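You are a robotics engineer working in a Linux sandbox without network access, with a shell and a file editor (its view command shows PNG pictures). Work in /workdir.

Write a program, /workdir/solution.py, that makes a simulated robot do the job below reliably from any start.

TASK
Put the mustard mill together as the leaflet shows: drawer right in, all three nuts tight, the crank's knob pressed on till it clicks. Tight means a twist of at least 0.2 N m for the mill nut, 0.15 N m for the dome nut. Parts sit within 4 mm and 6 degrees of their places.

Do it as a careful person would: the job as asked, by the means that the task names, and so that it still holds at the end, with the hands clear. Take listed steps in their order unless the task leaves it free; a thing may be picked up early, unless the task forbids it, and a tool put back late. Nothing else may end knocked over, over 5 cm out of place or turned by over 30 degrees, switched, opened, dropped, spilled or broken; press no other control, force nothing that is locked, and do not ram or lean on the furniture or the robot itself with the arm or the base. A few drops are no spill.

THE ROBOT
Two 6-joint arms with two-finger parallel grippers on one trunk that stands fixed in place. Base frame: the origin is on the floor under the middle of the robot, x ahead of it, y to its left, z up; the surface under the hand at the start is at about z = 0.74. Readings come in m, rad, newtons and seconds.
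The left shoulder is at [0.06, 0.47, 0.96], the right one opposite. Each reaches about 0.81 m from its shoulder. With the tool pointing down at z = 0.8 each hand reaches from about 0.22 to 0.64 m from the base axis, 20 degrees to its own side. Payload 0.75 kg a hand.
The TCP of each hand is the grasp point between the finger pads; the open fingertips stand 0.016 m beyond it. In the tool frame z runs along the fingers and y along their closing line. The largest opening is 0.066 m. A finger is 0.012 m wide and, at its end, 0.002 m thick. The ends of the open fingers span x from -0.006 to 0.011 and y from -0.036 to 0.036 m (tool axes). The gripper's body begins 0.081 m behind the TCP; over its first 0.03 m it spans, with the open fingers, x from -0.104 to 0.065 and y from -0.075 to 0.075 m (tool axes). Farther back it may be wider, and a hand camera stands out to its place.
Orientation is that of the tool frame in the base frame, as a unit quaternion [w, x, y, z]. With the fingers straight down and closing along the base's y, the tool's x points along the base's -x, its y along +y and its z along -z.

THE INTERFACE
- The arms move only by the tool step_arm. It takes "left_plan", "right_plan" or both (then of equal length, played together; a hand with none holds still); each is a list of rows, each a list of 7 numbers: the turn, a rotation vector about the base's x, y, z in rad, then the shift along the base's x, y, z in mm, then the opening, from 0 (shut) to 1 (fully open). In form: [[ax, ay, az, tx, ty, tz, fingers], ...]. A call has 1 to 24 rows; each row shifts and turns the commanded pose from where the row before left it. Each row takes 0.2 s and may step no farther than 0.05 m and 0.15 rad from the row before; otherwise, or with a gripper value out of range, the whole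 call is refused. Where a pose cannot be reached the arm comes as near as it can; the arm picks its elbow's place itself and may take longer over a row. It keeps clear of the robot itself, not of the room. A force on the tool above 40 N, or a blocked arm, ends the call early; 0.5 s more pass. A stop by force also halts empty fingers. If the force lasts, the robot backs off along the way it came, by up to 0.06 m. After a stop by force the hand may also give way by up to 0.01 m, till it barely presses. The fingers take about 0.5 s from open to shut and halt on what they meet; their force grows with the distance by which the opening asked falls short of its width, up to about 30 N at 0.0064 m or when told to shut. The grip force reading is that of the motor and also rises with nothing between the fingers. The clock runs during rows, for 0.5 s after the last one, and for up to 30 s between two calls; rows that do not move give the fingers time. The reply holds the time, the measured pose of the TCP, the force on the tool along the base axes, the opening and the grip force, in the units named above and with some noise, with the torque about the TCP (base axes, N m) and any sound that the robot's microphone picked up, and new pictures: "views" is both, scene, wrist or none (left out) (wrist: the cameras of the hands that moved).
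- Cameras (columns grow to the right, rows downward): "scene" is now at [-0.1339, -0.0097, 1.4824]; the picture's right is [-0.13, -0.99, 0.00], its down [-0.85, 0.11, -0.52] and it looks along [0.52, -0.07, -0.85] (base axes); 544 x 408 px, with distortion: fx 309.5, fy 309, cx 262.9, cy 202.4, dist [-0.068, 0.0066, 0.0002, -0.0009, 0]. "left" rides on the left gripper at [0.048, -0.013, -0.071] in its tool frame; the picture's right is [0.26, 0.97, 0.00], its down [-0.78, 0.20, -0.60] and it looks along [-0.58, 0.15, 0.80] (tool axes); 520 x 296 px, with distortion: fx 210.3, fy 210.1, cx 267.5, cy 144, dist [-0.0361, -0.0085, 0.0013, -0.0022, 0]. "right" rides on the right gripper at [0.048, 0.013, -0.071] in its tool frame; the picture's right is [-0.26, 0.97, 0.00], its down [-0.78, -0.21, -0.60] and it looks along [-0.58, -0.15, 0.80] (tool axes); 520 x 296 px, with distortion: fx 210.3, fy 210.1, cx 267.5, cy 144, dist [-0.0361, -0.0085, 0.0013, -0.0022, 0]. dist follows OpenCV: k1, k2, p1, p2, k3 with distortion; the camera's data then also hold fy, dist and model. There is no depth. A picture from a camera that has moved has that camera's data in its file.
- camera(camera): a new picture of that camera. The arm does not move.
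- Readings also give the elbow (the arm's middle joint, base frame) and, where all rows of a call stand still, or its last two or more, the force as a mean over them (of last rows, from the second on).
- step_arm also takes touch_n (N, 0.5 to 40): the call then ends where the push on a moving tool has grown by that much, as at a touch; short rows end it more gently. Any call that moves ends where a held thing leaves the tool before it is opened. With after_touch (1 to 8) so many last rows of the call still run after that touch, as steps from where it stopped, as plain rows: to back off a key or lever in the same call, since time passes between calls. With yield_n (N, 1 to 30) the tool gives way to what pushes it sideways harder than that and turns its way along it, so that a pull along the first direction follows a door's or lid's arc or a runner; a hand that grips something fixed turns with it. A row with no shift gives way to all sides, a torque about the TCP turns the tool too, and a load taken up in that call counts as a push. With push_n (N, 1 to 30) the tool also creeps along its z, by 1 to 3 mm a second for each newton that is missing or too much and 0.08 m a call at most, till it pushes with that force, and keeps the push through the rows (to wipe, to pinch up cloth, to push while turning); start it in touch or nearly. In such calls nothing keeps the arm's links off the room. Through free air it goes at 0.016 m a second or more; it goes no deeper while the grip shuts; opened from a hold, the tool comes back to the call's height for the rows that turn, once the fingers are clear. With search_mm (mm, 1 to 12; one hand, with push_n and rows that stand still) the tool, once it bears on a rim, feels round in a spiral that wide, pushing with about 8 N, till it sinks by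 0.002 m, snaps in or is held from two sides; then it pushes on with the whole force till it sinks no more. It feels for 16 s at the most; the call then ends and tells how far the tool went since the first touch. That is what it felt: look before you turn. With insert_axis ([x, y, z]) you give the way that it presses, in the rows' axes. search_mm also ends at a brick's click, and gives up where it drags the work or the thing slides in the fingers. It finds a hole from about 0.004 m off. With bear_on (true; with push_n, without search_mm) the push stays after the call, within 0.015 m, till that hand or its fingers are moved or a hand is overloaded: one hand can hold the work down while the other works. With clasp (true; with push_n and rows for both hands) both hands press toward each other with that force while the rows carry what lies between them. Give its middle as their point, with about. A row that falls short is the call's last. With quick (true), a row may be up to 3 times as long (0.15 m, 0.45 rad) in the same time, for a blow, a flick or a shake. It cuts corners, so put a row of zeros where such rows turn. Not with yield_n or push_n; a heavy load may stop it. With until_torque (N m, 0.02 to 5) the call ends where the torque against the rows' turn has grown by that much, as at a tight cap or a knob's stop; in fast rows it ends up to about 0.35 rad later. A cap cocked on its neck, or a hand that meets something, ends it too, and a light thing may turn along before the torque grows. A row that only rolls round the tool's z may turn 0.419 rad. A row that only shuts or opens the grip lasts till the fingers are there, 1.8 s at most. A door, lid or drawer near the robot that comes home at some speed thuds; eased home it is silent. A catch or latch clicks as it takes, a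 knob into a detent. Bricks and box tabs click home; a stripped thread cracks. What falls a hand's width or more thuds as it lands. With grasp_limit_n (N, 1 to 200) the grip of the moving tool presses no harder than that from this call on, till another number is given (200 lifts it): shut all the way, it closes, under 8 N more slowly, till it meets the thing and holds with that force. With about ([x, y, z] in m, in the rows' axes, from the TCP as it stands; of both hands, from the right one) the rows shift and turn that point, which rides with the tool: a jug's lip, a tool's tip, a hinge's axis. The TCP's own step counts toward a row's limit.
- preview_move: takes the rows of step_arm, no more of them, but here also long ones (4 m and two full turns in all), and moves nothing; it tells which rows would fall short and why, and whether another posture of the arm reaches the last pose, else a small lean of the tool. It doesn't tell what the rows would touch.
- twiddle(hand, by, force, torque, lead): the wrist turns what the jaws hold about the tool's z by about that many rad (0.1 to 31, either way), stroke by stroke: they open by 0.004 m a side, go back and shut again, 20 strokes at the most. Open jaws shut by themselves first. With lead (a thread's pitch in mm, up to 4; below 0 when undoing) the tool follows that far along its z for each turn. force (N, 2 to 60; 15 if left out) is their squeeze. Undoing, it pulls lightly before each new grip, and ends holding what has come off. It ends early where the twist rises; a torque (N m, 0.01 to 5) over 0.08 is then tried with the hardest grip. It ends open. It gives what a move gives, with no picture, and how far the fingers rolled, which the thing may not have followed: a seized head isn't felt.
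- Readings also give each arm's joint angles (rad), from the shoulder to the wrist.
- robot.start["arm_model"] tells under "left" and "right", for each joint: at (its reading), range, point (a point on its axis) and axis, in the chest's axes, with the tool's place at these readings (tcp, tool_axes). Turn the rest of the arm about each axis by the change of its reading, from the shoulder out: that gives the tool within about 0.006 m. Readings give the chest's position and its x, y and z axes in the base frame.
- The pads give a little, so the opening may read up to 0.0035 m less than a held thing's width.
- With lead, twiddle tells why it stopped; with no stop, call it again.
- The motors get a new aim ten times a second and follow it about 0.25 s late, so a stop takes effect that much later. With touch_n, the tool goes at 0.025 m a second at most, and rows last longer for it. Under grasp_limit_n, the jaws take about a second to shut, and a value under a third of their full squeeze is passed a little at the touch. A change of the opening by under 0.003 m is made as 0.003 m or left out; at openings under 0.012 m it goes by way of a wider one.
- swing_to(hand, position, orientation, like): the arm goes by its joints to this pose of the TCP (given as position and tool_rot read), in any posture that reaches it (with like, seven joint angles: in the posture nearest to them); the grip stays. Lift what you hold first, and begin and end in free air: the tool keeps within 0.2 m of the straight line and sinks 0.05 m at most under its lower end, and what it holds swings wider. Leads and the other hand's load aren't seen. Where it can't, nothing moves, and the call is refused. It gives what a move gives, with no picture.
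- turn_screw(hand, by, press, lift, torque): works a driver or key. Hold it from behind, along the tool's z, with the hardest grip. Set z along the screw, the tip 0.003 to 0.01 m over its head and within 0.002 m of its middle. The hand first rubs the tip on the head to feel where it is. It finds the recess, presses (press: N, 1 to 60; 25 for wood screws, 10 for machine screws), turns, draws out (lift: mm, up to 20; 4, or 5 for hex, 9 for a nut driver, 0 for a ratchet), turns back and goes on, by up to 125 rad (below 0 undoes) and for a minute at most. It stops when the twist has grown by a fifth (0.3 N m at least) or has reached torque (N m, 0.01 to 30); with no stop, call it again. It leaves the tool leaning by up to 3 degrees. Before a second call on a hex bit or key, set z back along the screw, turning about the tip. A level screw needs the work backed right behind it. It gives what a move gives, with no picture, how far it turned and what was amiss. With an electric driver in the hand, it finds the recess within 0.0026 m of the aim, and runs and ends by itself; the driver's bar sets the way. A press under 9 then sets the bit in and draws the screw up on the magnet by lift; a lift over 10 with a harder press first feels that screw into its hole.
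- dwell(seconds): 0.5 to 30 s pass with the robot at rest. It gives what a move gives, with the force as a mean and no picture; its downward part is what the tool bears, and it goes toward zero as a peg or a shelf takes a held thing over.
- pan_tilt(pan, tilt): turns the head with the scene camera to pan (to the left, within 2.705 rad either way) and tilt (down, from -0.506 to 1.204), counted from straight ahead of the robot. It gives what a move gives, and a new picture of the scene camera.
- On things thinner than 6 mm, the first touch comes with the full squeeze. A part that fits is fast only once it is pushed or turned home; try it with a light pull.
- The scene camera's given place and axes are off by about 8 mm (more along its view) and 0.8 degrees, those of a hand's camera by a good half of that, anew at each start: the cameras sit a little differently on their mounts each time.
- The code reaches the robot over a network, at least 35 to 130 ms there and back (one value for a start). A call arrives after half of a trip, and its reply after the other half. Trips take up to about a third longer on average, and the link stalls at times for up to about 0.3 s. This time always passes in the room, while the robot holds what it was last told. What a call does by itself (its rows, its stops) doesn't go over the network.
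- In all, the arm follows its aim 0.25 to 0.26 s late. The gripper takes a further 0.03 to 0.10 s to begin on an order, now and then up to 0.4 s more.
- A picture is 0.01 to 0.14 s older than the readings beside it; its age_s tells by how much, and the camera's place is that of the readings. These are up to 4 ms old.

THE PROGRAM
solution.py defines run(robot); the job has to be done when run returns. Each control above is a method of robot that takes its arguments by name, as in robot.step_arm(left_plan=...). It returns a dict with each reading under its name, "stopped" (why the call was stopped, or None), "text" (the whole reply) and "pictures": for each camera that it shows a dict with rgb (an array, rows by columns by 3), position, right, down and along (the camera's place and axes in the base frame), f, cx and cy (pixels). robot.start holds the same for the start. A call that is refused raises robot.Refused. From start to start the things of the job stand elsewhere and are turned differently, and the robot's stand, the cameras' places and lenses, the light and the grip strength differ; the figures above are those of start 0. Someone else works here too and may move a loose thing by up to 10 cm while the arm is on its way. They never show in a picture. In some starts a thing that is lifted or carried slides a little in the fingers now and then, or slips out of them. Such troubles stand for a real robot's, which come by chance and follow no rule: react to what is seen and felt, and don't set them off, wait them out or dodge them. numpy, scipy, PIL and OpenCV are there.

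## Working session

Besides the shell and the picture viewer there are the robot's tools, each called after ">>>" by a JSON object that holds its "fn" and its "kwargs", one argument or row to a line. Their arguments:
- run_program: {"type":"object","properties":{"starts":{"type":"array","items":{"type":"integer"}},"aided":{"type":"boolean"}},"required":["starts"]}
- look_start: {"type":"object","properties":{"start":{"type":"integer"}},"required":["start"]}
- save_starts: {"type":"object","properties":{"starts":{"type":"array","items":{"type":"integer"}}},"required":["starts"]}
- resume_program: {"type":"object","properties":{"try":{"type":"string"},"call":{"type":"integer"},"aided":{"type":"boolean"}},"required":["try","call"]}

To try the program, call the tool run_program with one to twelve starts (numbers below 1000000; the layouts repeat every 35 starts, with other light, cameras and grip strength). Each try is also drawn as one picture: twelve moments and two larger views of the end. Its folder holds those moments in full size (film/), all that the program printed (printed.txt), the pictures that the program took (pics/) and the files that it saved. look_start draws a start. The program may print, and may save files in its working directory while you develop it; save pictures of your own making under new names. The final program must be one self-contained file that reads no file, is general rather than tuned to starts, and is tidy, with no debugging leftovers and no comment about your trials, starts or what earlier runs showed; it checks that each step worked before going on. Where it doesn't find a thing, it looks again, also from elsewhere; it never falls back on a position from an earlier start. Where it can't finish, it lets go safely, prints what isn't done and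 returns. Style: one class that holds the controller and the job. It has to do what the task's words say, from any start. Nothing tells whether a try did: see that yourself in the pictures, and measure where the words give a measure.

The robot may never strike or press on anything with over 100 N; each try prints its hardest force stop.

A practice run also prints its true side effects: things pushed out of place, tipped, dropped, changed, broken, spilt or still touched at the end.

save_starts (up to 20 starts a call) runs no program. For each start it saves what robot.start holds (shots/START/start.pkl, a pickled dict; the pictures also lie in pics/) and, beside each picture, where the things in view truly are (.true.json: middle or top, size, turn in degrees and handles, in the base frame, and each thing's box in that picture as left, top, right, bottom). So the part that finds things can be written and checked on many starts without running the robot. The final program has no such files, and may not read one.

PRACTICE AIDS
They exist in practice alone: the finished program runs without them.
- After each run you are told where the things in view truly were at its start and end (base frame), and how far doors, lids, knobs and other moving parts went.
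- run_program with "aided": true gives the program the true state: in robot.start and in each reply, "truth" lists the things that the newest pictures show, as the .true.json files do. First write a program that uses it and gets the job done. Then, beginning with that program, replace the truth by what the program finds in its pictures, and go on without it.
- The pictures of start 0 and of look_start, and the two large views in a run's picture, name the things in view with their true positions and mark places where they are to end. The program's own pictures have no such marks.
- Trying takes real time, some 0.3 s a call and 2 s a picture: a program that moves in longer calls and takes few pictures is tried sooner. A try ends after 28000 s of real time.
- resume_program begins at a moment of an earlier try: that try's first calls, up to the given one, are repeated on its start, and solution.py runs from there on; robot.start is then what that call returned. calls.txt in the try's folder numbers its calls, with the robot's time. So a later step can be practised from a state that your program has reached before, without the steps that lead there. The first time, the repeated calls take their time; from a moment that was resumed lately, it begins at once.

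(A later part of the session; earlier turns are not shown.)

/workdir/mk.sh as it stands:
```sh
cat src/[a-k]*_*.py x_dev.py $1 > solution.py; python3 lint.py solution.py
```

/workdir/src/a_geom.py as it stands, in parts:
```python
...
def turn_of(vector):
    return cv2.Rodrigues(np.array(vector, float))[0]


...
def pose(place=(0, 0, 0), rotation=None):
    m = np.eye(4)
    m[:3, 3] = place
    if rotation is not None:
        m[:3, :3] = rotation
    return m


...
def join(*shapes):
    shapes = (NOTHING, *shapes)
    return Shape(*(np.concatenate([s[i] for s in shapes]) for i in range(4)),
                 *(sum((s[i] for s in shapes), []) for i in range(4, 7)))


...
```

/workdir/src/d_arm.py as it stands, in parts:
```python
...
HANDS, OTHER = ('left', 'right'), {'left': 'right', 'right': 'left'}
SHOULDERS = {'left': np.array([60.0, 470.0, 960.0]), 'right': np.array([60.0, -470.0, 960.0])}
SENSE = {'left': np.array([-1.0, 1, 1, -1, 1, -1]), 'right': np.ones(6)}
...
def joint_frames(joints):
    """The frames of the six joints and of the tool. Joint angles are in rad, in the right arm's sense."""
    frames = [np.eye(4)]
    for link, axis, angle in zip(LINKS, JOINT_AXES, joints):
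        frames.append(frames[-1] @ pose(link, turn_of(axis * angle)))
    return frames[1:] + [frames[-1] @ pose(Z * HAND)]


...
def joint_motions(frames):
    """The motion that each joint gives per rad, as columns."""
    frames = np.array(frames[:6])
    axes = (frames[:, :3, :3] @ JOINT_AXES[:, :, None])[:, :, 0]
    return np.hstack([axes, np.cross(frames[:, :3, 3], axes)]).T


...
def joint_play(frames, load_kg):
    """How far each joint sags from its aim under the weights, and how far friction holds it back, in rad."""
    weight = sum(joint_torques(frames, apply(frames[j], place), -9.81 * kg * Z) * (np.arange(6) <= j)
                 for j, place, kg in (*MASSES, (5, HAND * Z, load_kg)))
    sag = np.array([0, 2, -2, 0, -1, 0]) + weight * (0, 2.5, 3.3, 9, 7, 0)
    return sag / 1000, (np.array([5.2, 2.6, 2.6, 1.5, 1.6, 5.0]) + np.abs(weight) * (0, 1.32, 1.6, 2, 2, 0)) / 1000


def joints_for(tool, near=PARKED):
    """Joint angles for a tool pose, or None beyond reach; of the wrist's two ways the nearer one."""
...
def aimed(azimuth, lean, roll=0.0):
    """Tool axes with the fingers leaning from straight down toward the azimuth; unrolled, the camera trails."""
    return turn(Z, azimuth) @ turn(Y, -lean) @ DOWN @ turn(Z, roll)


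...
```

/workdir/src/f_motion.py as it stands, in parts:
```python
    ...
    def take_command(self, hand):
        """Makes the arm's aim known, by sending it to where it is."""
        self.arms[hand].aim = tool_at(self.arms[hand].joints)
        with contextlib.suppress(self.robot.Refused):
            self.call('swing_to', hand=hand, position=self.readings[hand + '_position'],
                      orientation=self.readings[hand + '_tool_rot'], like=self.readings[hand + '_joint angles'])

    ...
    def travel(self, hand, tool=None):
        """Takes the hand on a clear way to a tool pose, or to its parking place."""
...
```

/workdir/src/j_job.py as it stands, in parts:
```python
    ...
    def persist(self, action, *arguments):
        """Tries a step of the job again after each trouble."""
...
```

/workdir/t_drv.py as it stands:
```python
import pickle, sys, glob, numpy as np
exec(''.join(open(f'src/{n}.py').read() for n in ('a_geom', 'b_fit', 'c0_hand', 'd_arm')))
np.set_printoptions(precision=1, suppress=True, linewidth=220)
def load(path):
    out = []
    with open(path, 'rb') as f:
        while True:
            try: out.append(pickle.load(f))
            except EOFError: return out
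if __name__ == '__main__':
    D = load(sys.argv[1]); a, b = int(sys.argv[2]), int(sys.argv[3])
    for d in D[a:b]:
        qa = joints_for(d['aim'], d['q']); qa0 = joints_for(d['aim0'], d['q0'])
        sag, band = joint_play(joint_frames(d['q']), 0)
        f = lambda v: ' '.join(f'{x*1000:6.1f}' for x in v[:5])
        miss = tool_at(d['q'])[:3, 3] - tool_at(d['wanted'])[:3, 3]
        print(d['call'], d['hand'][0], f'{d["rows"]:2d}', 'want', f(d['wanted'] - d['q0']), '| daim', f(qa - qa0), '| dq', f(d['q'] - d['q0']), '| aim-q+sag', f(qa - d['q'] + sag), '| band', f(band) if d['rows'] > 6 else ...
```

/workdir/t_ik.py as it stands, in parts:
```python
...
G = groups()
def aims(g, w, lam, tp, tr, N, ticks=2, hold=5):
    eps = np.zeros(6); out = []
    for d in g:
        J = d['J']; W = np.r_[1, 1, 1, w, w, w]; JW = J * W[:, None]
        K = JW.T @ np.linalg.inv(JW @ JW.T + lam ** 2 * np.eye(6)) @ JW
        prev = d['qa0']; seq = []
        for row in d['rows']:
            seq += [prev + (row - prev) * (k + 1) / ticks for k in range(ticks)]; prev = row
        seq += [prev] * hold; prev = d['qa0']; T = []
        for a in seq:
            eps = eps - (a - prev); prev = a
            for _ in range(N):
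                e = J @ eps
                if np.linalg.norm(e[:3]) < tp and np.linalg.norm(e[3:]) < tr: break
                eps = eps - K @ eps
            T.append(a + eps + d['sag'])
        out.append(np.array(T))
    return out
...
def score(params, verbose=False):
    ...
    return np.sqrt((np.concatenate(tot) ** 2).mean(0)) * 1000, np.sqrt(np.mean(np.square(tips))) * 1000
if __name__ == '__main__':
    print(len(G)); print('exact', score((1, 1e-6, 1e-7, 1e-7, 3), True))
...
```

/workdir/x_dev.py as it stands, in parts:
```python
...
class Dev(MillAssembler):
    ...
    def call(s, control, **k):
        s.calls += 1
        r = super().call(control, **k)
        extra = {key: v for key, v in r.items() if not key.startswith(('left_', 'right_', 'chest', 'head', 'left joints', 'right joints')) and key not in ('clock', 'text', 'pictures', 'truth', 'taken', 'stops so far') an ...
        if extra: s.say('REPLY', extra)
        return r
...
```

```bash
cd /workdir && cat > t_st3.py <<'EOF'
from t_drv import *
D = pickle.load(open(sys.argv[1], 'rb')); f = lambda v: ' '.join(f'{x*1000:4.0f}' for x in v)
print(D[0]['angles'], D[0]['pos'], D[0]['rot'])
for a, b in eval(sys.argv[2]):
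  for d in D[a:b]:
    print(d['k'], f'{d["step"]:6.3f}', 'ang', f(d['angles'] - D[0]['angles']), '| pos', (np.array(d['pos']) - D[0]['pos']) * 1000, '| F', np.array(d['F']), (np.array(d['T']) * 100).round().astype(int))
EOF
python3 t_st3.py runs/044_start47/steps.pkl "[(0,30),(102,126),(150,174),(198,222)]" | cut -c1-150
```

```text
[ 0.6  0.3  1.6  0.4  0.4 -0.6] [0.5077, -0.1149, 0.9714] [0.357, -0.407, 0.828, 0.145]
0  0.000 ang    0    0    0    0    0    0 | pos [0. 0. 0.] | F [0.4 0.7 4.8] [-9  8  1]
0  0.000 ang    0    0    0    0   -2    0 | pos [-0.1 -0.1 -0.4] | F [-0.2  0.9  4. ] [-7  4  2]
0  0.000 ang    0    0    2    0   -2    0 | pos [-0.1  0.  -0.7] | F [0.7 1.5 4.2] [-10   6   4]
0  0.000 ang    0    1    2    0   -2    0 | pos [-0.2 -0.1 -1.1] | F [-0.4  0.4  3.3] [-7  7  1]
0  0.000 ang    0    1    2    0   -2    0 | pos [-0.1 -0.3 -1.6] | F [-0.1  0.3  3. ] [-7  6 -1]
0  0.000 ang    0    1    2    0   -2    0 | pos [-0.2 -0.4 -1.9] | F [-0.4 -0.1  3.2] [-8  6  4]
3  0.250 ang    0    1    4    0   -2    0 | pos [-0.6 -0.6 -2.2] | F [-0.1 -0.2  3.2] [-2  0  2]
3  0.250 ang    0    1    4    0   -2    0 | pos [-0.6 -0.7 -2.5] | F [-0.5 -0.7  2.3] [-4  6  4]
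3  0.250 ang    0    1    4    0   -2    0 | pos [-0.7 -0.5 -2.7] | F [-1.3 -0.9  3.1] [-6  6 -3]
3  0.250 ang    0    3    4    0    0    0 | pos [-0.8 -0.6 -3.1] | F [-6.  -4.3  0.9] [ 8 -9 -5]
3  0.250 ang    0    3    4    0    0    0 | pos [-0.7 -0.5 -3.2] | F [-6.2 -4.9  1.1] [  6 -12  -8]
3  0.250 ang    0    3    4    0    0    0 | pos [-0.6 -0.5 -3.2] | F [-6.  -4.2  0. ] [  7 -10  -5]
3  0.250 ang    0    3    2    0    0    0 | pos [-0.8 -0.5 -3.2] | F [-4.4 -2.  -0.2] [ 8 -4 -3]
3  0.250 ang    0    3    2    2    0   -1 | pos [-0.8 -0.3 -3.3] | F [-3.  -0.8  2.2] [-5  4  1]
3  0.250 ang    0    5    2    2    0   -1 | pos [-0.8 -0.4 -3.4] | F [-3.2 -0.6  1.9] [-2  2 -4]
3  0.250 ang   -1    5    2    2    2   -1 | pos [-0.7 -0.4 -4.3] | F [-7.6 -5.  -0.8] [ 3 -1  2]
3  0.250 ang   -1    7    2    2    2   -1 | pos [-0.6 -0.3 -4.3] | F [-6.2 -4.5  0.4] [ 2 -4 -3]
3  0.250 ang   -1    7    0    2    2   -1 | pos [-0.4 -0.3 -4.3] | F [-5.3 -5.1  0.9] [ 7 -3 -4]
3  0.250 ang   -1    7    0    2    2   -1 | pos [-0.3 -0.2 -4.2] | F [-5.2 -3.3 -0.1] [ 0 -3  0]
3  0.250 ang   -1    7    0    2    2   -1 | pos [-0.2 -0.2 -4.3] | F [-7.5 -3.4  0.4] [ 4  2 -2]
3  0.250 ang   -1   10   -2    2    3   -1 | pos [-0.3 -0.3 -5.6] | F [-8.2 -5.3 -0.1] [  7 -10  -6]
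3  0.250 ang   -1   10   -2    2    3   -1 | pos [-0.1 -0.2 -5.4] | F [-9.9 -5.2 -1.1] [ 7 -9 -6]
3  0.250 ang   -1   10   -3    2    5   -1 | pos [ 0.1 -0.1 -5.2] | F [-8.1 -5.6  0. ] [  6  -8 -12]
3  0.250 ang   -1   10   -3    2    5   -1 | pos [ 0.4 -0.1 -5.1] | F [-7.8 -5.4  0.1] [ 5 -9 -8]
3  0.250 ang   -1   10   -5    2    5   -1 | pos [ 0.6  0.  -5. ] | F [-6.7 -4.8  0.4] [ 3 -4 -6]
3  0.250 ang   -1   12   -5    2    5   -1 | pos [ 0.8  0.  -4.9] | F [-5.8 -3.5 -0.5] [ 7  2 -6]
3  0.250 ang   -1   12   -5    3    5   -3 | pos [ 0.9  0.1 -4.8] | F [-7.2 -3.5  0.4] [ 0 -9 -9]
3  0.250 ang   -1   12   -7    3    5   -3 | pos [ 1.1  0.1 -4.8] | F [-7.1 -2.5 -0.2] [ 6 -5 -6]
3  0.250 ang   -3   12   -7    3    5   -3 | pos [ 1.1  0.1 -4.8] | F [-8.  -4.5  0.5] [  8 -10  -5]
3  0.250 ang   -3   12   -9    3    7   -3 | pos [ 1.3  0.1 -4.7] | F [-8.  -3.8 -0.3] [  5 -10  -7]
5  0.250 ang    4   12    2    0    0    2 | pos [-1.8  1.4 -7.6] | F [4.9 4.7 0.3] [-3  1 -4]
5  0.250 ang    4   12    4    0    0    2 | pos [-1.7  1.  -7.7] | F [ 4.8  4.3 -0.3] [-4  5 -5]
5  0.250 ang    4   10    4    0    0    2 | pos [-1.7  0.9 -7.8] | F [3.9 4.3 0.4] [ 0  4 -6]
5  0.250 ang    2   10    4    0    0    2 | pos [-1.8  0.7 -7.8] | F [3.1 3.8 0.1] [ 2  2 -2]
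5  0.250 ang    2   10    4    0    0    2 | pos [-1.8  0.6 -7.8] | F [ 3.2  2.9 -1.7] [ 9 -2 -5]
5  0.250 ang    2   10    4    0    0    2 | pos [-1.8  0.5 -7.8] | F [ 3.2  2.2 -0.3] [ 9 -3 -7]
5  0.250 ang    2   10    5    0    0    2 | pos [-1.9  0.4 -7.9] | F [ 3.   1.6 -0.8] [ 8 -4 -4]
5  0.250 ang    2   10    4   -4    3    2 | pos [-2.4  0.  -8.3] | F [-0.5 -1.  -1.8] [ 4 -3  2]
5  0.250 ang    2   10    4   -4    3    2 | pos [-2.2  0.  -8.1] | F [-0.9 -0.6 -2.6] [ 1 -4  3]
5  0.250 ang    2   10    4   -4    3    2 | pos [-2.1  0.  -8. ] | F [-0.6  0.  -1.2] [ 0 -2  2]
5  0.250 ang    2   10    4   -4    3    2 | pos [-2.  -0.1 -7.8] | F [ 0.4  0.3 -1.5] [-2 -1 -2]
5  0.250 ang    2   10    4   -4    7    2 | pos [-2.3  0.  -7.8] | F [-0.2  0.  -2.2] [-3 -5 -3]
5  0.250 ang    2   10    4   -4    7    4 | pos [-2.2  0.  -7.6] | F [-0.3 -0.5 -2.7] [ 2 -7 -1]
5  0.250 ang    2    8    2   -4    7    4 | pos [-2.1 -0.1 -7.4] | F [-0.7  0.6 -2. ] [ 2 -7  4]
5  0.250 ang    2    8    2   -4    7    4 | pos [-1.8  0.  -7.1] | F [-0.1  0.  -2.2] [ 2 -4 -1]
5  0.250 ang    2    8    2   -5    7    4 | pos [-1.7  0.  -6.9] | F [ 0.5 -0.1 -1.1] [ 0 -5  2]
5  0.250 ang    0    8    2   -5    7    4 | pos [-1.7  0.  -6.7] | F [ 0.2 -0.1 -1.1] [ 4 -7  3]
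5  0.250 ang    0    8    2   -5    7    4 | pos [-1.6  0.  -6.6] | F [ 0.8  0.1 -1.8] [ 5 -6  6]
5  0.250 ang    0    8    2   -7    7    7 | pos [-1.5 -0.4 -6.6] | F [-0.7 -1.9 -2.1] [ 4 -8  5]
5  0.250 ang    0    8    2   -7    7    7 | pos [-1.4 -0.3 -6.4] | F [-1.  -0.5 -0.8] [ 2 -9 -3]
5  0.250 ang    0    8    0   -7    7    7 | pos [-1.4 -0.3 -6.2] | F [-1.7 -1.6 -1.8] [  7 -13  -3]
5  0.250 ang    0    8    0  -11   10   11 | pos [-1.7 -0.5 -6.4] | F [-2.  -1.6 -1.2] [  7 -14   0]
5  0.250 ang    0    8    0  -11   10   11 | pos [-1.6 -0.4 -6.1] | F [-1.2 -1.9 -2.3] [  7 -13  -1]
5  0.250 ang    0    8   -2  -11   10   11 | pos [-1.5 -0.5 -6.1] | F [-1.  -1.1 -3.1] [  5 -15   2]
0  0.001 ang    0    7    4   -2   -2    6 | pos [-1.  -0.4 -5.4] | F [-0.2  0.   1.1] [ 3  3 -6]
0  0.001 ang    0    7    4   -2   -2    6 | pos [-1.1 -0.6 -5.6] | F [-1.  -0.3  0.7] [ 7  0 -5]
0  0.001 ang    0    7    4   -2   -2    6 | pos [-1.1 -0.6 -5.6] | F [-1.7 -1.4  0.2] [ 8 -2 -2]
0  0.001 ang    0    7    5   -2   -2    4 | pos [-1.2 -0.6 -5.7] | F [0.8 1.7 1.1] [ 1 -3 -5]
0  0.001 ang    0    7    5   -2   -2    4 | pos [-1.2 -0.6 -5.8] | F [1.8 1.8 1. ] [-1  2 -1]
0  0.001 ang    0    7    5    0   -2    4 | pos [-1.3 -0.7 -5.9] | F [1.1 2.  0.9] [ 2  1 -2]
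0  0.001 ang    0    7    5    0   -2    4 | pos [-1.3 -0.7 -6. ] | F [1.3 0.2 1.1] [ 1 -4 -5]
0  0.001 ang    0    7    5   24   -4  -17 | pos [-1.8  1.  -5.1] | F [5.2 4.9 2.2] [-6 15  1]
0  0.001 ang    0    7    7   24   -4  -17 | pos [-1.9  0.8 -5.4] | F [3.8 4.  2.9] [-6 16 -1]
0  0.001 ang    0    7    7   24   -4  -17 | pos [-1.9  0.6 -5.6] | F [2.8 3.1 1.6] [-6 11 -5]
0  0.001 ang    0    7    7   24   -4  -17 | pos [-1.9  0.6 -5.9] | F [2.7 2.5 1.7] [-4 14  1]
0  0.001 ang    0    7    9   24   -4  -17 | pos [-1.9  0.4 -6.1] | F [3.  3.4 0.7] [-7 16  1]
0  0.001 ang   -1    7    9   24   -4  -17 | pos [-1.9  0.3 -6.3] | F [2.5 2.4 1.6] [-6  7  3]
0  0.001 ang   -1    7    9   24   -4  -17 | pos [-1.9  0.2 -6.4] | F [1.  2.5 1.1] [-6  9 -2]
0  0.001 ang   -1    7    9   24   -4  -17 | pos [-1.9  0.1 -6.3] | F [-0.1 -0.6 -0.1] [ 5  0 -1]
0  0.001 ang   -1    7    9   24   -5  -17 | pos [-1.9  0.1 -6.3] | F [-0.3  0.1  2.2] [-15  11   3]
0  0.001 ang   -1    7   11   40  -12  -36 | pos [-1.6  1.  -5.7] | F [2.4 0.2 1.5] [-3 10 12]
0  0.001 ang   -1    7   12   40  -12  -36 | pos [-1.6  0.8 -5.9] | F [1.8 0.2 0.9] [-1  0  5]
0  0.001 ang   -1    7   12   35  -12  -29 | pos [-1.4  0.5 -6. ] | F [-1.5 -0.9 -0.5] [  3 -15  -4]
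0  0.001 ang   -1    7   12   35  -12  -29 | pos [-1.4  0.4 -6. ] | F [-0.6 -0.8 -0.7] [  3 -15   1]
0  0.001 ang   -1    7   12   37  -12  -29 | pos [-1.4  0.5 -6. ] | F [0.2 0.5 1.6] [-6  2  2]
0  0.001 ang   -3    7   12   65  -12  -54 | pos [-2.3  1.9 -5.2] | F [1.5 1.9 2.1] [-8 13  2]
0  0.001 ang   -3    7   12   65  -12  -54 | pos [-2.3  1.8 -5.3] | F [0.8 1.7 2.2] [-5 12  1]
0  0.001 ang   -3    7   12   65  -12  -54 | pos [-2.3  1.7 -5.5] | F [0.2 2.1 1.9] [-6  7  1]
1  0.001 ang   -3    7    5   -4    3   -1 | pos [-0.7 -2.4 -6.7] | F [-1.4 -2.4  0.1] [-9  6 10]
1  0.001 ang   -3    7    5   -4    3   -1 | pos [-0.6 -2.  -6.8] | F [-1.8 -3.2  0.4] [-7 11 10]
1  0.001 ang   -3    7    5   -4    2   -1 | pos [-0.5 -1.9 -6.8] | F [-1.4 -1.4  1.4] [-7 10  8]
1  0.001 ang   -1    7    5   -4    2   -1 | pos [-0.5 -1.8 -6.8] | F [-1.6 -1.7 -0.5] [-11   7  12]
1  0.001 ang   -1    7    5   -4    2   -1 | pos [-0.5 -1.8 -6.7] | F [-1.7 -1.7  0.9] [0 0 0]
1  0.001 ang   -1    7    4   -4    2   -1 | pos [-0.5 -1.7 -6.7] | F [-0.9 -1.4 -0.4] [-3 -1  0]
1  0.001 ang   -1    7    4   -4    2   -1 | pos [-0.5 -1.6 -6.6] | F [-0.1 -1.4  1.1] [-7 -3  4]
1  0.001 ang   -1    7    2   -4   14    4 | pos [-2.1 -1.8 -7.3] | F [-2.  -2.3 -0.4] [-10  10  16]
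1  0.001 ang   -1    8    2   -4   14    4 | pos [-2.  -1.7 -7.2] | F [-2.4 -2.4 -0.2] [-10  10  14]
1  0.001 ang   -1    8    2   -4   14    6 | pos [-1.9 -1.6 -7.1] | F [-2.2 -2.2  0.2] [-12   7   8]
1  0.001 ang   -1    8    2   -4   14    6 | pos [-1.9 -1.5 -7. ] | F [-2.5 -1.4  0.2] [-8  5  8]
1  0.001 ang   -1    8    2   -4   12    6 | pos [-1.8 -1.5 -6.9] | F [-0.7 -1.6  0.3] [-10   6  12]
1  0.001 ang   -1    8    2   -4   12    6 | pos [-1.8 -1.4 -6.8] | F [-1.6 -1.9 -0.6] [-11   3  14]
1  0.001 ang   -1    8    2   -4   12    6 | pos [-1.8 -1.4 -6.7] | F [-0.9 -1.9  0.1] [-11   6  12]
1  0.001 ang   -1    8    0   -4   12    6 | pos [-1.8 -1.3 -6.7] | F [-0.8 -1.9 -0.3] [-6  5 11]
1  0.001 ang   -1    8    0   -4   12    6 | pos [-1.7 -1.3 -6.6] | F [-1.4 -0.9  1. ] [-8  2  7]
1  0.001 ang   -1    8   -5   -2   29    6 | pos [-2.8 -0.8 -6.1] | F [-7.1 -4.6 -0.6] [  0 -16   5]
1  0.001 ang   -1    8   -7   -2   29    6 | pos [-2.6 -0.7 -5.9] | F [-7.4 -5.3 -1.1] [  2 -15   2]
1  0.001 ang   -1    8   -7   -2   29    6 | pos [-2.4 -0.6 -5.8] | F [-5.5 -4.7 -1.4] [  3 -10   2]
1  0.001 ang   -1    8   -9   -2   29    7 | pos [-2.3 -0.6 -5.6] | F [-6.1 -4.8 -0.7] [  1 -13   1]
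1  0.001 ang   -1    8   -9   -2   29    7 | pos [-2.3 -0.4 -5.3] | F [-6.3 -4.4 -0.3] [ -1 -11   4]
1  0.001 ang   -1   10   -9   -2   29    7 | pos [-2.2 -0.3 -5.3] | F [-5.3 -3.8  0.1] [  1 -12   3]
1  0.001 ang   -1   10  -10   -2   29    7 | pos [-2.1 -0.3 -5.2] | F [-4.2 -3.1  0. ] [-1 -9  2]
1  0.001 ang   -1   10  -10   -2   29    7 | pos [-2.  -0.3 -5.2] | F [-4.3 -2.6  0.8] [  0 -10   1]
```

```bash
cd /workdir && cat > t_ik3.py <<'EOF'
from t_drv import *
import itertools
def groups():
    G = []
    for st in (47, 48):
        D = pickle.load(open(f'runs/043_start{st}/steps.pkl', 'rb'))
        for key, ds in itertools.groupby(D, lambda d: (d['hand'], d['pose'])):
            ds = list(ds); g = []
            for p, d in zip(ds, ds[1:]):
                fr = joint_frames(d['qa']); M = joint_motions(fr); pp = fr[-1][:3, 3]; sag, band = joint_play(fr, 0)
                J = np.vstack([(M[3:] + np.cross(M[:3].T, pp).T) / 1000, M[:3]])
                g.append(dict(q0=p['angles'], q=d['angles'], qa0=p['qa'], rows=[p['qa'] + (d['qa'] - p['qa']) * (k + 1) / d['n'] for k in range(d['n'])], J=J, sag=sag, band=band))
            G.append((st, key[0], g))
    return G
G = groups()
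src = open('t_ik.py').read(); exec(src[src.index('def aims'):src.index("if __name__")])
OFF, SC = np.meshgrid(np.arange(-8, 8.1, 0.8) / 1000, np.arange(0.3, 1.8, 0.1)); OFF, SC = OFF.ravel()[:, None], SC.ravel()[:, None]
if __name__ == '__main__':
    print(len(G), [np.linalg.svd(g[0]['J'])[1].round(3).tolist() for _, _, g in G]); print('exact', score((1, 1e-6, 1e-7, 1e-7, 3), True))
    res = []
    for w, lam, tp, tr in eval(sys.argv[1]):
        r = score((w, lam, tp, tr, 30)); res.append((r[1], (w, lam, tp, tr), r[0]))
    for r in sorted(res, key=lambda r: r[0])[:14]: print(round(r[0], 2), r[1], r[2])
EOF
OMP_NUM_THREADS=1 timeout 550 python3 t_ik3.py "itertools.product((0.1,0.3,1),(0.01,0.03,0.06,0.1),(0.0005,0.001,0.0015),(0.006,0.008,0.01))"
```

```text
9 [[1.834, 1.53, 0.939, 0.337, 0.275, 0.141], [1.847, 1.55, 1.001, 0.31, 0.172, 0.108], [1.842, 1.47, 1.059, 0.374, 0.299, 0.102], [1.812, 1.582, 0.783, 0.241, 0.196, 0.18], [1.9, 1.454, 1.165, 0.381, 0.213, 0.071], [1.826, 1.545, 0.893, 0.312, 0.251, 0.16], [1.86, 1.536, 1.028, 0.325, 0.164, 0.111], [1.847, 1.463, 1.077, 0.391, 0.323, 0.076], [1.816, 1.579, 0.796, 0.253, 0.191, 0.19]]
47 left off [ 1.6 -3.2  0.8 -0.8 -0.8  4. ] band [ 6.2 14.4  6.2  2.5  3.6  5. ] model [ 5.2 13.1  8.8  1.8  2.1  5. ] rms [0.9 1.  1.4 1.9 3.3 1.1]
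47 right off [-0.  -0.8 -4.  -0.8  2.4 -0. ] band [ 3.6 13.9  5.7  3.1  2.8  5.5] model [ 5.2 12.6  9.5  1.8  2.8  5. ] rms [0.8 1.1 1.2 5.6 3.3 5.3]
47 right off [-2.4  4.8 -8.   3.2  7.2 -1.6] band [ 4.7 17.  11.2  2.1  3.5  3.5] model [ 5.2 14.2  9.3  1.9  2.4  5. ] rms [0.6 1.1 3.3 1.  3.5 1. ]
47 right off [-1.6  8.  -8.   1.6  2.4  2.4] band [ 3.6 10.7  9.9  2.5  2.2  3.5] model [5.2 8.9 8.3 1.6 2.2 5. ] rms [0.9 1.2 1.7 2.7 2.6 2.1]
48 left off [-0.   2.4 -8.   1.6  3.2  0.8] band [ 4.7 17.7  4.9  2.6  3.4  2.5] model [ 5.2 16.1  9.9  1.5  3.   5. ] rms [0.7 1.1 3.2 2.3 4.3 1.4]
48 left off [-0.   0.8 -7.2 -0.   2.4 -0. ] band [ 5.7 13.2  4.3  2.4  2.5  4. ] model [ 5.2 12.   8.6  1.7  2.1  5. ] rms [0.6 1.  1.3 1.4 2.7 0.9]
48 right off [ 0.8  2.4 -4.  -6.4  0.8  8. ] band [ 5.2 14.7  5.8  3.   3.2  6.5] model [ 5.2 13.4  9.6  1.8  2.9  5. ] rms [0.9 0.8 1.3 5.7 2.9 5.5]
48 right off [ 0.8  8.  -8.  -0.   2.4 -0. ] band [ 4.7 15.   9.3  2.5  4.   2.5] model [ 5.2 15.   9.3  1.8  2.4  5. ] rms [0.7 1.6 4.2 1.2 4.5 0.8]
48 right off [ 3.2  6.4 -0.8 -1.6 -4.   7.2] band [ 5.7 10.4  8.3  1.2  2.6  4.5] model [5.2 9.5 8.3 1.5 2.2 5. ] rms [0.7 1.2 1.7 1.7 2.6 1.6]
exact (array([0.8, 1.1, 2.4, 3.1, 3.4, 2.8]), np.float64(1.299425516442623))
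1.3 (0.1, 0.01, 0.0005, 0.006) [0.8 1.1 2.4 3.1 3.4 2.8]
1.3 (0.1, 0.01, 0.0005, 0.008) [0.8 1.1 2.4 3.1 3.4 2.8]
1.3 (0.1, 0.01, 0.0005, 0.01) [0.8 1.1 2.4 3.1 3.4 2.8]
1.3 (1, 0.03, 0.0005, 0.006) [0.8 1.1 2.4 3.1 3.4 2.8]
1.3 (1, 0.03, 0.0005, 0.008) [0.8 1.1 2.4 3.1 3.4 2.8]
1.3 (1, 0.03, 0.0005, 0.01) [0.8 1.1 2.4 3.1 3.4 2.8]
1.3 (1, 0.01, 0.0005, 0.006) [0.8 1.1 2.4 3.1 3.4 2.8]
1.3 (1, 0.01, 0.0005, 0.008) [0.8 1.1 2.4 3.1 3.4 2.8]
1.3 (1, 0.01, 0.0005, 0.01) [0.8 1.1 2.4 3.1 3.4 2.8]
1.3 (0.3, 0.03, 0.0005, 0.006) [0.8 1.1 2.4 3.1 3.4 2.8]
1.3 (0.3, 0.03, 0.0005, 0.008) [0.8 1.1 2.4 3.1 3.4 2.8]
1.3 (0.3, 0.03, 0.0005, 0.01) [0.8 1.1 2.4 3.1 3.4 2.8]
1.3 (0.3, 0.01, 0.0005, 0.006) [0.8 1.1 2.4 3.1 3.4 2.8]
1.3 (0.3, 0.01, 0.0005, 0.008) [0.8 1.1 2.4 3.1 3.4 2.8]
```

```bash
cd /workdir && cat > t_st4.py <<'EOF'
from t_drv import *
D = pickle.load(open('runs/044_start47/steps.pkl', 'rb')); f = lambda v: ' '.join(f'{x*1000:4.0f}' for x in v)
for k0 in (150, 198, 246, 6, 54, 102):
    at = 0; print('k', D[k0]['k'])
    for p, d in zip(D[k0 - 1:k0 + 47], D[k0:k0 + 48]):
        at += np.sign(d['step']); da = d['angles'] - p['angles']; dF = np.array(d['F']) - p['F']
        if np.abs(da[3:]).max() > 0.0035 or np.linalg.norm(dF) > 2.6:
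            R = d['aim'][:3, :3]; q = Rotation.from_matrix(R)
            print('  ', int(at - np.sign(d['step'])), '->', int(at), f(da), 'dF', dF, '| quat', f(q.as_quat()), '| rotvec', f(q.as_rotvec()), '| euler', np.round(q.as_euler('xyz', degrees=True), 2).tolist(), 'pos', np.round(d['aim'][:3, 3] + SHOULDERS['right'], 2).tolist())
EOF
python3 t_st4.py | cut -c1-220
```

```text
k 0
   0 -> 1    0    0    0    0    0    0 dF [-5.2 -3.2 -0.9] | quat -406  826  146  364 | rotvec -1044 2124  377 | euler [-175.56, 46.04, -125.78] pos [508.9, -114.2, 978.3]
   3 -> 4    0    0    1    0    0   -2 dF [2.5 3.1 0.9] | quat -405  825  148  365 | rotvec -1042 2123  380 | euler [-175.71, 46.18, -125.88] pos [508.9, -114.2, 978.3]
   7 -> 8    0    0    0   24   -2  -21 dF [3.9 4.7 1.1] | quat -404  825  149  365 | rotvec -1040 2121  384 | euler [-175.9, 46.36, -126.03] pos [508.9, -114.2, 978.3]
   14 -> 15    0    0    0    0    0    0 dF [-1.1 -3.1 -1.2] | quat -403  825  152  367 | rotvec -1036 2119  391 | euler [-176.25, 46.68, -126.27] pos [508.9, -114.2, 978.3]
   16 -> 17    0    0    2   16   -7  -19 dF [ 2.7  0.1 -0.7] | quat -403  824  153  367 | rotvec -1035 2118  393 | euler [-176.35, 46.78, -126.35] pos [508.9, -114.2, 978.3]
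   18 -> 19    0    0    0   -5    0    7 dF [-3.3 -1.1 -1.4] | quat -402  824  154  368 | rotvec -1033 2117  395 | euler [-176.45, 46.87, -126.42] pos [508.9, -114.2, 978.3]
   20 -> 21    0    0    0    2    0    0 dF [0.8 1.3 2.3] | quat -402  824  155  368 | rotvec -1032 2116  397 | euler [-176.55, 46.96, -126.49] pos [508.9, -114.2, 978.3]
   21 -> 22   -2    0    0   28    0  -25 dF [1.3 1.4 0.5] | quat -402  824  155  368 | rotvec -1032 2116  398 | euler [-176.6, 47.01, -126.53] pos [508.9, -114.2, 978.3]
   22 -> 21    0    0    0    0    0    0 dF [ 2.7  0.1 -0.4] | quat -402  824  155  368 | rotvec -1032 2116  397 | euler [-176.55, 46.96, -126.49] pos [508.9, -114.2, 978.3]
   19 -> 18    0    0    2    0    0    0 dF [ 1.8  2.  -1.1] | quat -403  824  153  367 | rotvec -1034 2117  394 | euler [-176.4, 46.82, -126.38] pos [508.9, -114.2, 978.3]
   17 -> 16    0    0    0  -34   -2   26 dF [-2.4 -2.9  1. ] | quat -403  824  153  367 | rotvec -1035 2118  392 | euler [-176.3, 46.73, -126.31] pos [508.9, -114.2, 978.3]
   11 -> 10    0    0    0   -3    7    2 dF [-2.1 -2.7 -1.3] | quat -404  825  150  366 | rotvec -1039 2121  386 | euler [-176.0, 46.45, -126.1] pos [508.9, -114.2, 978.3]
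   7 -> 6    0    0    0   -2    0    2 dF [-2.  -2.3 -0.4] | quat -405  825  148  365 | rotvec -1041 2122  382 | euler [-175.81, 46.27, -125.95] pos [508.9, -114.2, 978.3]
   2 -> 1    0    0   -7  -30   12   23 dF [-2.  -1.8 -0.1] | quat -406  826  146  364 | rotvec -1044 2124  377 | euler [-175.56, 46.04, -125.78] pos [508.9, -114.2, 978.3]
   1 -> 0    0    0    0    0    0    0 dF [2.6 2.4 0.7] | quat -406  826  146  364 | rotvec -1044 2124  376 | euler [-175.52, 45.99, -125.75] pos [508.9, -114.2, 978.3]
k 1
   7 -> 8    0    0   -2    0   12    5 dF [-1.9 -0.9 -1.5] | quat -405  827  148  361 | rotvec -1044 2132  380 | euler [-176.05, 45.72, -126.13] pos [508.9, -114.2, 978.3]
   16 -> 17    0    0   -5    2   17    0 dF [-5.7 -3.7 -1.6] | quat -405  829  149  357 | rotvec -1045 2140  386 | euler [-176.64, 45.42, -126.55] pos [508.9, -114.2, 978.3]
   15 -> 14    0    0    5    5  -15    0 dF [6.1 4.6 3. ] | quat -405  828  149  358 | rotvec -1044 2137  384 | euler [-176.44, 45.52, -126.41] pos [508.9, -114.2, 978.3]
   9 -> 8    0    0    2    0   -6   -1 dF [ 1.4  1.4 -0.4] | quat -405  827  148  361 | rotvec -1044 2132  380 | euler [-176.05, 45.72, -126.13] pos [508.9, -114.2, 978.3]
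   7 -> 6    0    0    0   -1    0    0 dF [-3.1 -2.5  0.4] | quat -405  827  147  361 | rotvec -1044 2130  379 | euler [-175.92, 45.79, -126.03] pos [508.9, -114.2, 978.3]
   5 -> 4    0    0    0   -2   -5    0 dF [2.6 1.7 0.5] | quat -406  826  147  362 | rotvec -1044 2128  378 | euler [-175.78, 45.86, -125.94] pos [508.9, -114.2, 978.3]
   1 -> 0    2    0    2   -4   -7    0 dF [1.5 0.8 0.4] | quat -406  826  146  364 | rotvec -1044 2124  376 | euler [-175.52, 45.99, -125.75] pos [508.9, -114.2, 978.3]
k 2
   3 -> 4    0    0    0   14    5  -18 dF [-1.   0.  -0.6] | quat -407  825  147  364 | rotvec -1049 2123  377 | euler [-175.52, 45.99, -125.52] pos [508.9, -114.2, 978.3]
   6 -> 7    0    0    0    0    0   -2 dF [-3.8 -2.4  0.9] | quat -409  824  147  363 | rotvec -1052 2121  379 | euler [-175.52, 45.99, -125.34] pos [508.9, -114.2, 978.3]
   7 -> 8    0    0    0    0    2    0 dF [-1.7 -3.6 -1.5] | quat -409  824  147  363 | rotvec -1053 2121  379 | euler [-175.52, 45.99, -125.29] pos [508.9, -114.2, 978.3]
   9 -> 10    0    0    0   -1    0    0 dF [ 2.7  1.4 -0.5] | quat -410  824  148  363 | rotvec -1055 2120  380 | euler [-175.52, 45.99, -125.17] pos [508.9, -114.2, 978.3]
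   13 -> 14    0    0    0   14    9  -17 dF [-5.2 -2.1 -0.1] | quat -412  823  148  363 | rotvec -1060 2118  382 | euler [-175.52, 45.99, -124.94] pos [508.9, -114.2, 978.3]
   22 -> 23    0    0    0    0   -2   -1 dF [4.3 0.4 0.4] | quat -415  821  150  362 | rotvec -1069 2114  387 | euler [-175.52, 45.99, -124.43] pos [508.9, -114.2, 978.3]
   18 -> 17    0    0    0    0    0    0 dF [-5.3 -3.4 -0.1] | quat -413  822  149  363 | rotvec -1063 2117  384 | euler [-175.52, 45.99, -124.77] pos [508.9, -114.2, 978.3]
   14 -> 13    0    0    0    0    0    0 dF [4.1 2.1 0.5] | quat -411  823  148  363 | rotvec -1059 2119  382 | euler [-175.52, 45.99, -125.0] pos [508.9, -114.2, 978.3]
   13 -> 12    0    0    0  -15   -5   12 dF [ 2.9  2.6 -0.3] | quat -411  823  148  363 | rotvec -1057 2119  381 | euler [-175.52, 45.99, -125.06] pos [508.9, -114.2, 978.3]
   10 -> 9    0    0    2    2   -5    3 dF [3.5 2.6 0. ] | quat -410  824  148  363 | rotvec -1054 2120  380 | euler [-175.52, 45.99, -125.23] pos [508.9, -114.2, 978.3]
   2 -> 1    0    0    0  -17    0   23 dF [-3.2 -1.  -2.5] | quat -406  825  146  364 | rotvec -1045 2124  376 | euler [-175.52, 45.99, -125.69] pos [508.9, -114.2, 978.3]
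k 3
   3 -> 4    0    2    0    0    2    0 dF [-4.7 -3.4 -2.2] | quat -406  826  146  364 | rotvec -1044 2124  376 | euler [-175.52, 45.99, -125.75] pos [509.9, -114.2, 978.3]
   6 -> 7    0    0   -2    0    0    0 dF [ 1.6  2.2 -0.2] | quat -406  826  146  364 | rotvec -1044 2124  376 | euler [-175.52, 45.99, -125.75] pos [510.65, -114.2, 978.3]
   7 -> 8    0    0    0    2    0   -1 dF [1.4 1.2 2.4] | quat -406  826  146  364 | rotvec -1044 2124  376 | euler [-175.52, 45.99, -125.75] pos [510.9, -114.2, 978.3]
   9 -> 10   -1    0    0    0    2    0 dF [-4.4 -4.4 -2.7] | quat -406  826  146  364 | rotvec -1044 2124  376 | euler [-175.52, 45.99, -125.75] pos [511.4, -114.2, 978.3]
   22 -> 21    0    0    0    0    0    0 dF [2.3 0.3 1.4] | quat -406  826  146  364 | rotvec -1044 2124  376 | euler [-175.52, 45.99, -125.75] pos [514.15, -114.2, 978.3]
   17 -> 16    0    0    0    0    0    0 dF [6.2 5.6 1. ] | quat -406  826  146  364 | rotvec -1044 2124  376 | euler [-175.52, 45.99, -125.75] pos [512.9, -114.2, 978.3]
   13 -> 12    0    0    0   -2   -2    2 dF [ 2.6 -1.  -0.5] | quat -406  826  146  364 | rotvec -1044 2124  376 | euler [-175.52, 45.99, -125.75] pos [511.9, -114.2, 978.3]
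   5 -> 4    0    0    3    0   -1    0 dF [2.9 2.  1.5] | quat -406  826  146  364 | rotvec -1044 2124  376 | euler [-175.52, 45.99, -125.75] pos [509.9, -114.2, 978.3]
   4 -> 3    0    0    0    0    0    0 dF [-2.5 -3.  -1.6] | quat -406  826  146  364 | rotvec -1044 2124  376 | euler [-175.52, 45.99, -125.75] pos [509.65, -114.2, 978.3]
k 4
   7 -> 8    0    0    0    0    0    0 dF [-2.3 -1.7  1.7] | quat -406  826  146  364 | rotvec -1044 2124  376 | euler [-175.52, 45.99, -125.75] pos [508.9, -112.2, 978.3]
   9 -> 10    1    0    0   -1    0    5 dF [-1.7 -2.5  0.1] | quat -406  826  146  364 | rotvec -1044 2124  376 | euler [-175.52, 45.99, -125.75] pos [508.9, -111.7, 978.3]
   13 -> 14    0    0    0   -2    0    4 dF [-0.3  0.3 -0.9] | quat -406  826  146  364 | rotvec -1044 2124  376 | euler [-175.52, 45.99, -125.75] pos [508.9, -110.7, 978.3]
   21 -> 22    2    0   -2   -5    0    6 dF [-3.3 -2.1  0. ] | quat -406  826  146  364 | rotvec -1044 2124  376 | euler [-175.52, 45.99, -125.75] pos [508.9, -108.7, 978.3]
   19 -> 18    0    0    0    2    0    0 dF [3.8 5.  1.8] | quat -406  826  146  364 | rotvec -1044 2124  376 | euler [-175.52, 45.99, -125.75] pos [508.9, -109.7, 978.3]
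   16 -> 15    0    0    0    1    0   -4 dF [3.1 1.1 0.1] | quat -406  826  146  364 | rotvec -1044 2124  376 | euler [-175.52, 45.99, -125.75] pos [508.9, -110.45, 978.3]
   10 -> 9    0    0    1    4    0   -3 dF [2.9 4.6 1.7] | quat -406  826  146  364 | rotvec -1044 2124  376 | euler [-175.52, 45.99, -125.75] pos [508.9, -111.95, 978.3]
   9 -> 8    0    0    0    0   -2   -2 dF [-3.  -2.5 -1.7] | quat -406  826  146  364 | rotvec -1044 2124  376 | euler [-175.52, 45.99, -125.75] pos [508.9, -112.2, 978.3]
   6 -> 5    0   -2    2    3    0   -4 dF [1.7 2.6 1.2] | quat -406  826  146  364 | rotvec -1044 2124  376 | euler [-175.52, 45.99, -125.75] pos [508.9, -112.95, 978.3]
   2 -> 1    0    0    2    2    0   -3 dF [ 2.4  1.4 -0.7] | quat -406  826  146  364 | rotvec -1044 2124  376 | euler [-175.52, 45.99, -125.75] pos [508.9, -113.95, 978.3]
k 5
   7 -> 8    0    0   -1   -4    3    0 dF [-3.5 -2.6 -1. ] | quat -406  826  146  364 | rotvec -1044 2124  376 | euler [-175.52, 45.99, -125.75] pos [508.9, -114.2, 980.3]
   11 -> 12    0    0    0    0    4    0 dF [-0.6 -0.3 -0.7] | quat -406  826  146  364 | rotvec -1044 2124  376 | euler [-175.52, 45.99, -125.75] pos [508.9, -114.2, 981.3]
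   21 -> 22    0    0    0   -4    3    4 dF [-0.3  0.   0.6] | quat -406  826  146  364 | rotvec -1044 2124  376 | euler [-175.52, 45.99, -125.75] pos [508.9, -114.2, 983.8]
   19 -> 18    0    0    0    2    0    0 dF [2.8 1.6 1.3] | quat -406  826  146  364 | rotvec -1044 2124  376 | euler [-175.52, 45.99, -125.75] pos [508.9, -114.2, 982.8]
   4 -> 3    0    0    0    0    0   -1 dF [2.2 3.3 1. ] | quat -406  826  146  364 | rotvec -1044 2124  376 | euler [-175.52, 45.99, -125.75] pos [508.9, -114.2, 979.05]
   2 -> 1    0    0    0    0    0    0 dF [-2.1 -1.4 -1. ] | quat -406  826  146  364 | rotvec -1044 2124  376 | euler [-175.52, 45.99, -125.75] pos [508.9, -114.2, 978.55]
   1 -> 0    0    0    2    2   -5    0 dF [4.5 3.  1.5] | quat -406  826  146  364 | rotvec -1044 2124  376 | euler [-175.52, 45.99, -125.75] pos [508.9, -114.2, 978.3]
```

```bash
cd /workdir && cat > f5.py <<'EOF'
def run(robot):
    s = Dev(robot); out = []
    try:
        s.persist(s.find_mill)
        hand = 'right'; s.travel(OTHER[hand])
        s.travel(hand, pose((0, 0, 225), aimed(50, 45))); arm = s.arms[hand]
        s.take_command(hand)
        still = [0] * 6 + [1]
        for mode in ('z3', 'roll', 'z8'):
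            for k, size in ((0, 0.001), (1, 0.001)):
                for sign in [1] * 14 + [-1] * 14:
                    row = np.zeros(7); row[k] = sign * size; row[6] = 1
                    w = np.zeros(7); w[:6] = {'z3': (0, 0, 0, 0, 0, 3), 'z8': (0, 0, 0, 0, 0, 6), 'roll': (*0.03 * arm.aim[:3, 2], 0, 0, 0)}[mode]
                    r = s.call('step_arm', **{hand + '_plan': [(row + w).tolist(), (still - w).tolist(), still]})
                    for x in (row + w, -w): arm.aim = pose(arm.aim[:3, 3] + x[3:6], turn_of(x[:3]) @ arm.aim[:3, :3])
                    out.append(dict(mode=mode, hand=hand, k=k, step=sign * size, aim=arm.aim.copy(), q=arm.joints.copy(), angles=np.delete(r[hand + '_joint angles'], 2) * SENSE[hand], pos=r[hand + '_position'], rot=r[hand + '_tool_rot'], F=r[hand + '_force'], T=r[hand + '_ft_torque'], text=r['text']))
    except Exception: traceback.print_exc(file=sys.stdout, limit=-3)
    pickle.dump(out, open('steps.pkl', 'wb'))
EOF
sh mk.sh f5.py | tail -3
cat > t_st5.py <<'EOF'
from t_drv import *
import itertools
D = pickle.load(open(sys.argv[1], 'rb'))
for key, ds in itertools.groupby(D, lambda d: (d['mode'], d['k'])):
    ds = list(ds); print(key)
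    lag = np.array([joints_for(d['aim'], d['q']) - d['angles'] for d in ds]) * 1000
    for j in (3, 4): print('  lag', j, ' '.join(f'{x:4.0f}' for x in lag[:, j]))
EOF
```

```text
(no output)
```

>>> {"fn": "run_program", "kwargs": {
  "starts": [47]
}}

```text
start 47: the program ran to its end; ended at 247 s after 186 calls; force stops 0; side effects: none; picture: runs/045_start47/film.png
truly, at the start (base frame, m): mill drawer middle [0.353, 0.047, 0.766], turned -58.0 degrees; grinding ring middle [0.335, -0.237, 0.761], turned 12.0 degrees; grinding cone middle [0.303, -0.057, 0.809], turned -73.0 degrees; brass hopper middle [0.553, 0.114, 0.773], turned 172.0 degrees; black pillar middle [0.538, -0.284, 0.777], turned 18.0 degrees; black pillar middle [0.543, -0.322, 0.777], turned 176.0 degrees; mill bridge middle [0.46, 0.173, 0.76], turned -90.0 degrees; red crank middle [0.37, 0.209, 0.767], turned 119.0 degrees; mill nut middle [0.452, -0.39, 0.755], turned 127.0 degrees; mill nut middle [0.471, -0.455, 0.755], turned 120.0 degrees; dome nut middle [0.411, -0.314, 0.757], turned -109.0 degrees; crank knob middle [0.34, -0.444, 0.761], turned -33.0 degrees; mill body middle [0.482, -0.117, 0.821], turned -90.0 degrees; mill work board middle [0.44, -0.117, 0.752], turned -90.0 degrees
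truly, at the end (base frame, m): mill drawer middle [0.353, 0.047, 0.766], turned -58.0 degrees; grinding ring middle [0.335, -0.237, 0.761], turned 12.0 degrees; grinding cone middle [0.303, -0.057, 0.809], turned -73.0 degrees; brass hopper middle [0.553, 0.114, 0.773], turned 172.0 degrees; black pillar middle [0.538, -0.284, 0.777], turned 18.0 degrees; black pillar middle [0.543, -0.322, 0.777], turned 176.0 degrees; mill bridge middle [0.46, 0.173, 0.76], turned -90.0 degrees; red crank middle [0.37, 0.209, 0.767], turned 119.0 degrees; mill nut middle [0.452, -0.39, 0.755], turned 127.0 degrees; mill nut middle [0.471, -0.455, 0.755], turned 120.0 degrees; dome nut middle [0.411, -0.314, 0.757], turned -109.0 degrees; crank knob middle [0.34, -0.444, 0.761], turned -33.0 degrees; mill body middle [0.482, -0.117, 0.821], turned -90.0 degrees; mill work board middle [0.44, -0.117, 0.752], turned -90.0 degrees; mustard mill leaflet middle [0.731, -0.149, 0.873], turned -92.0 degrees
```

```bash
cd /workdir && python3 t_st5.py runs/045_start47/steps.pkl; tail -3 runs/045_start47/printed.txt
```

```text
('z3', 0)
  lag 3    9   11   15   17   19   21    1    4    2    7   14   14   17   16   13   14   12    9    4    4   -1   -2   -2   -5   -6   -9    4    2
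  lag 4   -8   -7   -8  -10   -9   -8   -4   -5   -1   -4   -7   -8   -8   -9   -8   -9   -8   -7   -5   -6   -4   -6   -5   -3   -2   -1  -12  -11
('z3', 1)
  lag 3   -1    2    6    4    6    7    7    8    8    7    7    8    6    8    8    8    5    7    7    8    8    5    6    6    6    4    4   -1
  lag 4   -6   -8   -7   -6   -6   -3   -4   -0    1  -12  -10  -11   -8   -8   -8  -11  -10  -12  -13   -9   -9  -10  -11  -13  -14  -17  -19   -6
('roll', 0)
  lag 3    1    7    7   -5   -1    5   -1   -3    4    7   14    6   -8   -5   -9    8    3   -5    6    9   -1    3    6   12   -2   -0    6   -0
  lag 4  -10   -8   -4   -3   -2   -3   -5   -6   -3   -6   -5   -0   -4   -3    1   -3   -1   -6   -6   -3    0   -1   -5   -7   -2   -1   -3    1
('roll', 1)
  lag 3   -3   -0    2   -1    6    7    6   14    8   17    7    3    7    1   -4   14    3   -9    5   -4    4    2    0   11   -8   14   -7   -1
  lag 4   -6   -3   -3   -6   -4  -10   -4   -3   -6   -4   -6   -5   -3   -6  -10   -5   -6   -4   -8   -9  -11   -6   -9   -6   -2   -4   -3    1
('z8', 0)
  lag 3    4    7    8   10   15   -6    1    2    9    9   14   14   15    8    1    3   -2   -9  -12    9    6    7    5   -4   -2   -5    1    4
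  lag 4   -3   -5   -2   -3   -6   -4   -5   -8  -10   -7  -10  -13   -9   -7   -6   -8   -5   -2   -1   -6   -5   -4   -4    2    3    2   -5   -2
('z8', 1)
  lag 3   -0    7    4    4    7    8   14   12   12   12    1    1   -1    1    1   -2   -2   -4    0   -2   -0   -2   -3   -1    0    2   16   16
  lag 4    1   -8   -7   -6   -6   -3   -9   -7   -6   -1   -8   -9   -4   -4   -6   -5   -6   -8  -11  -14  -16  -12   -9  -18  -16  -13  -12  -13
```

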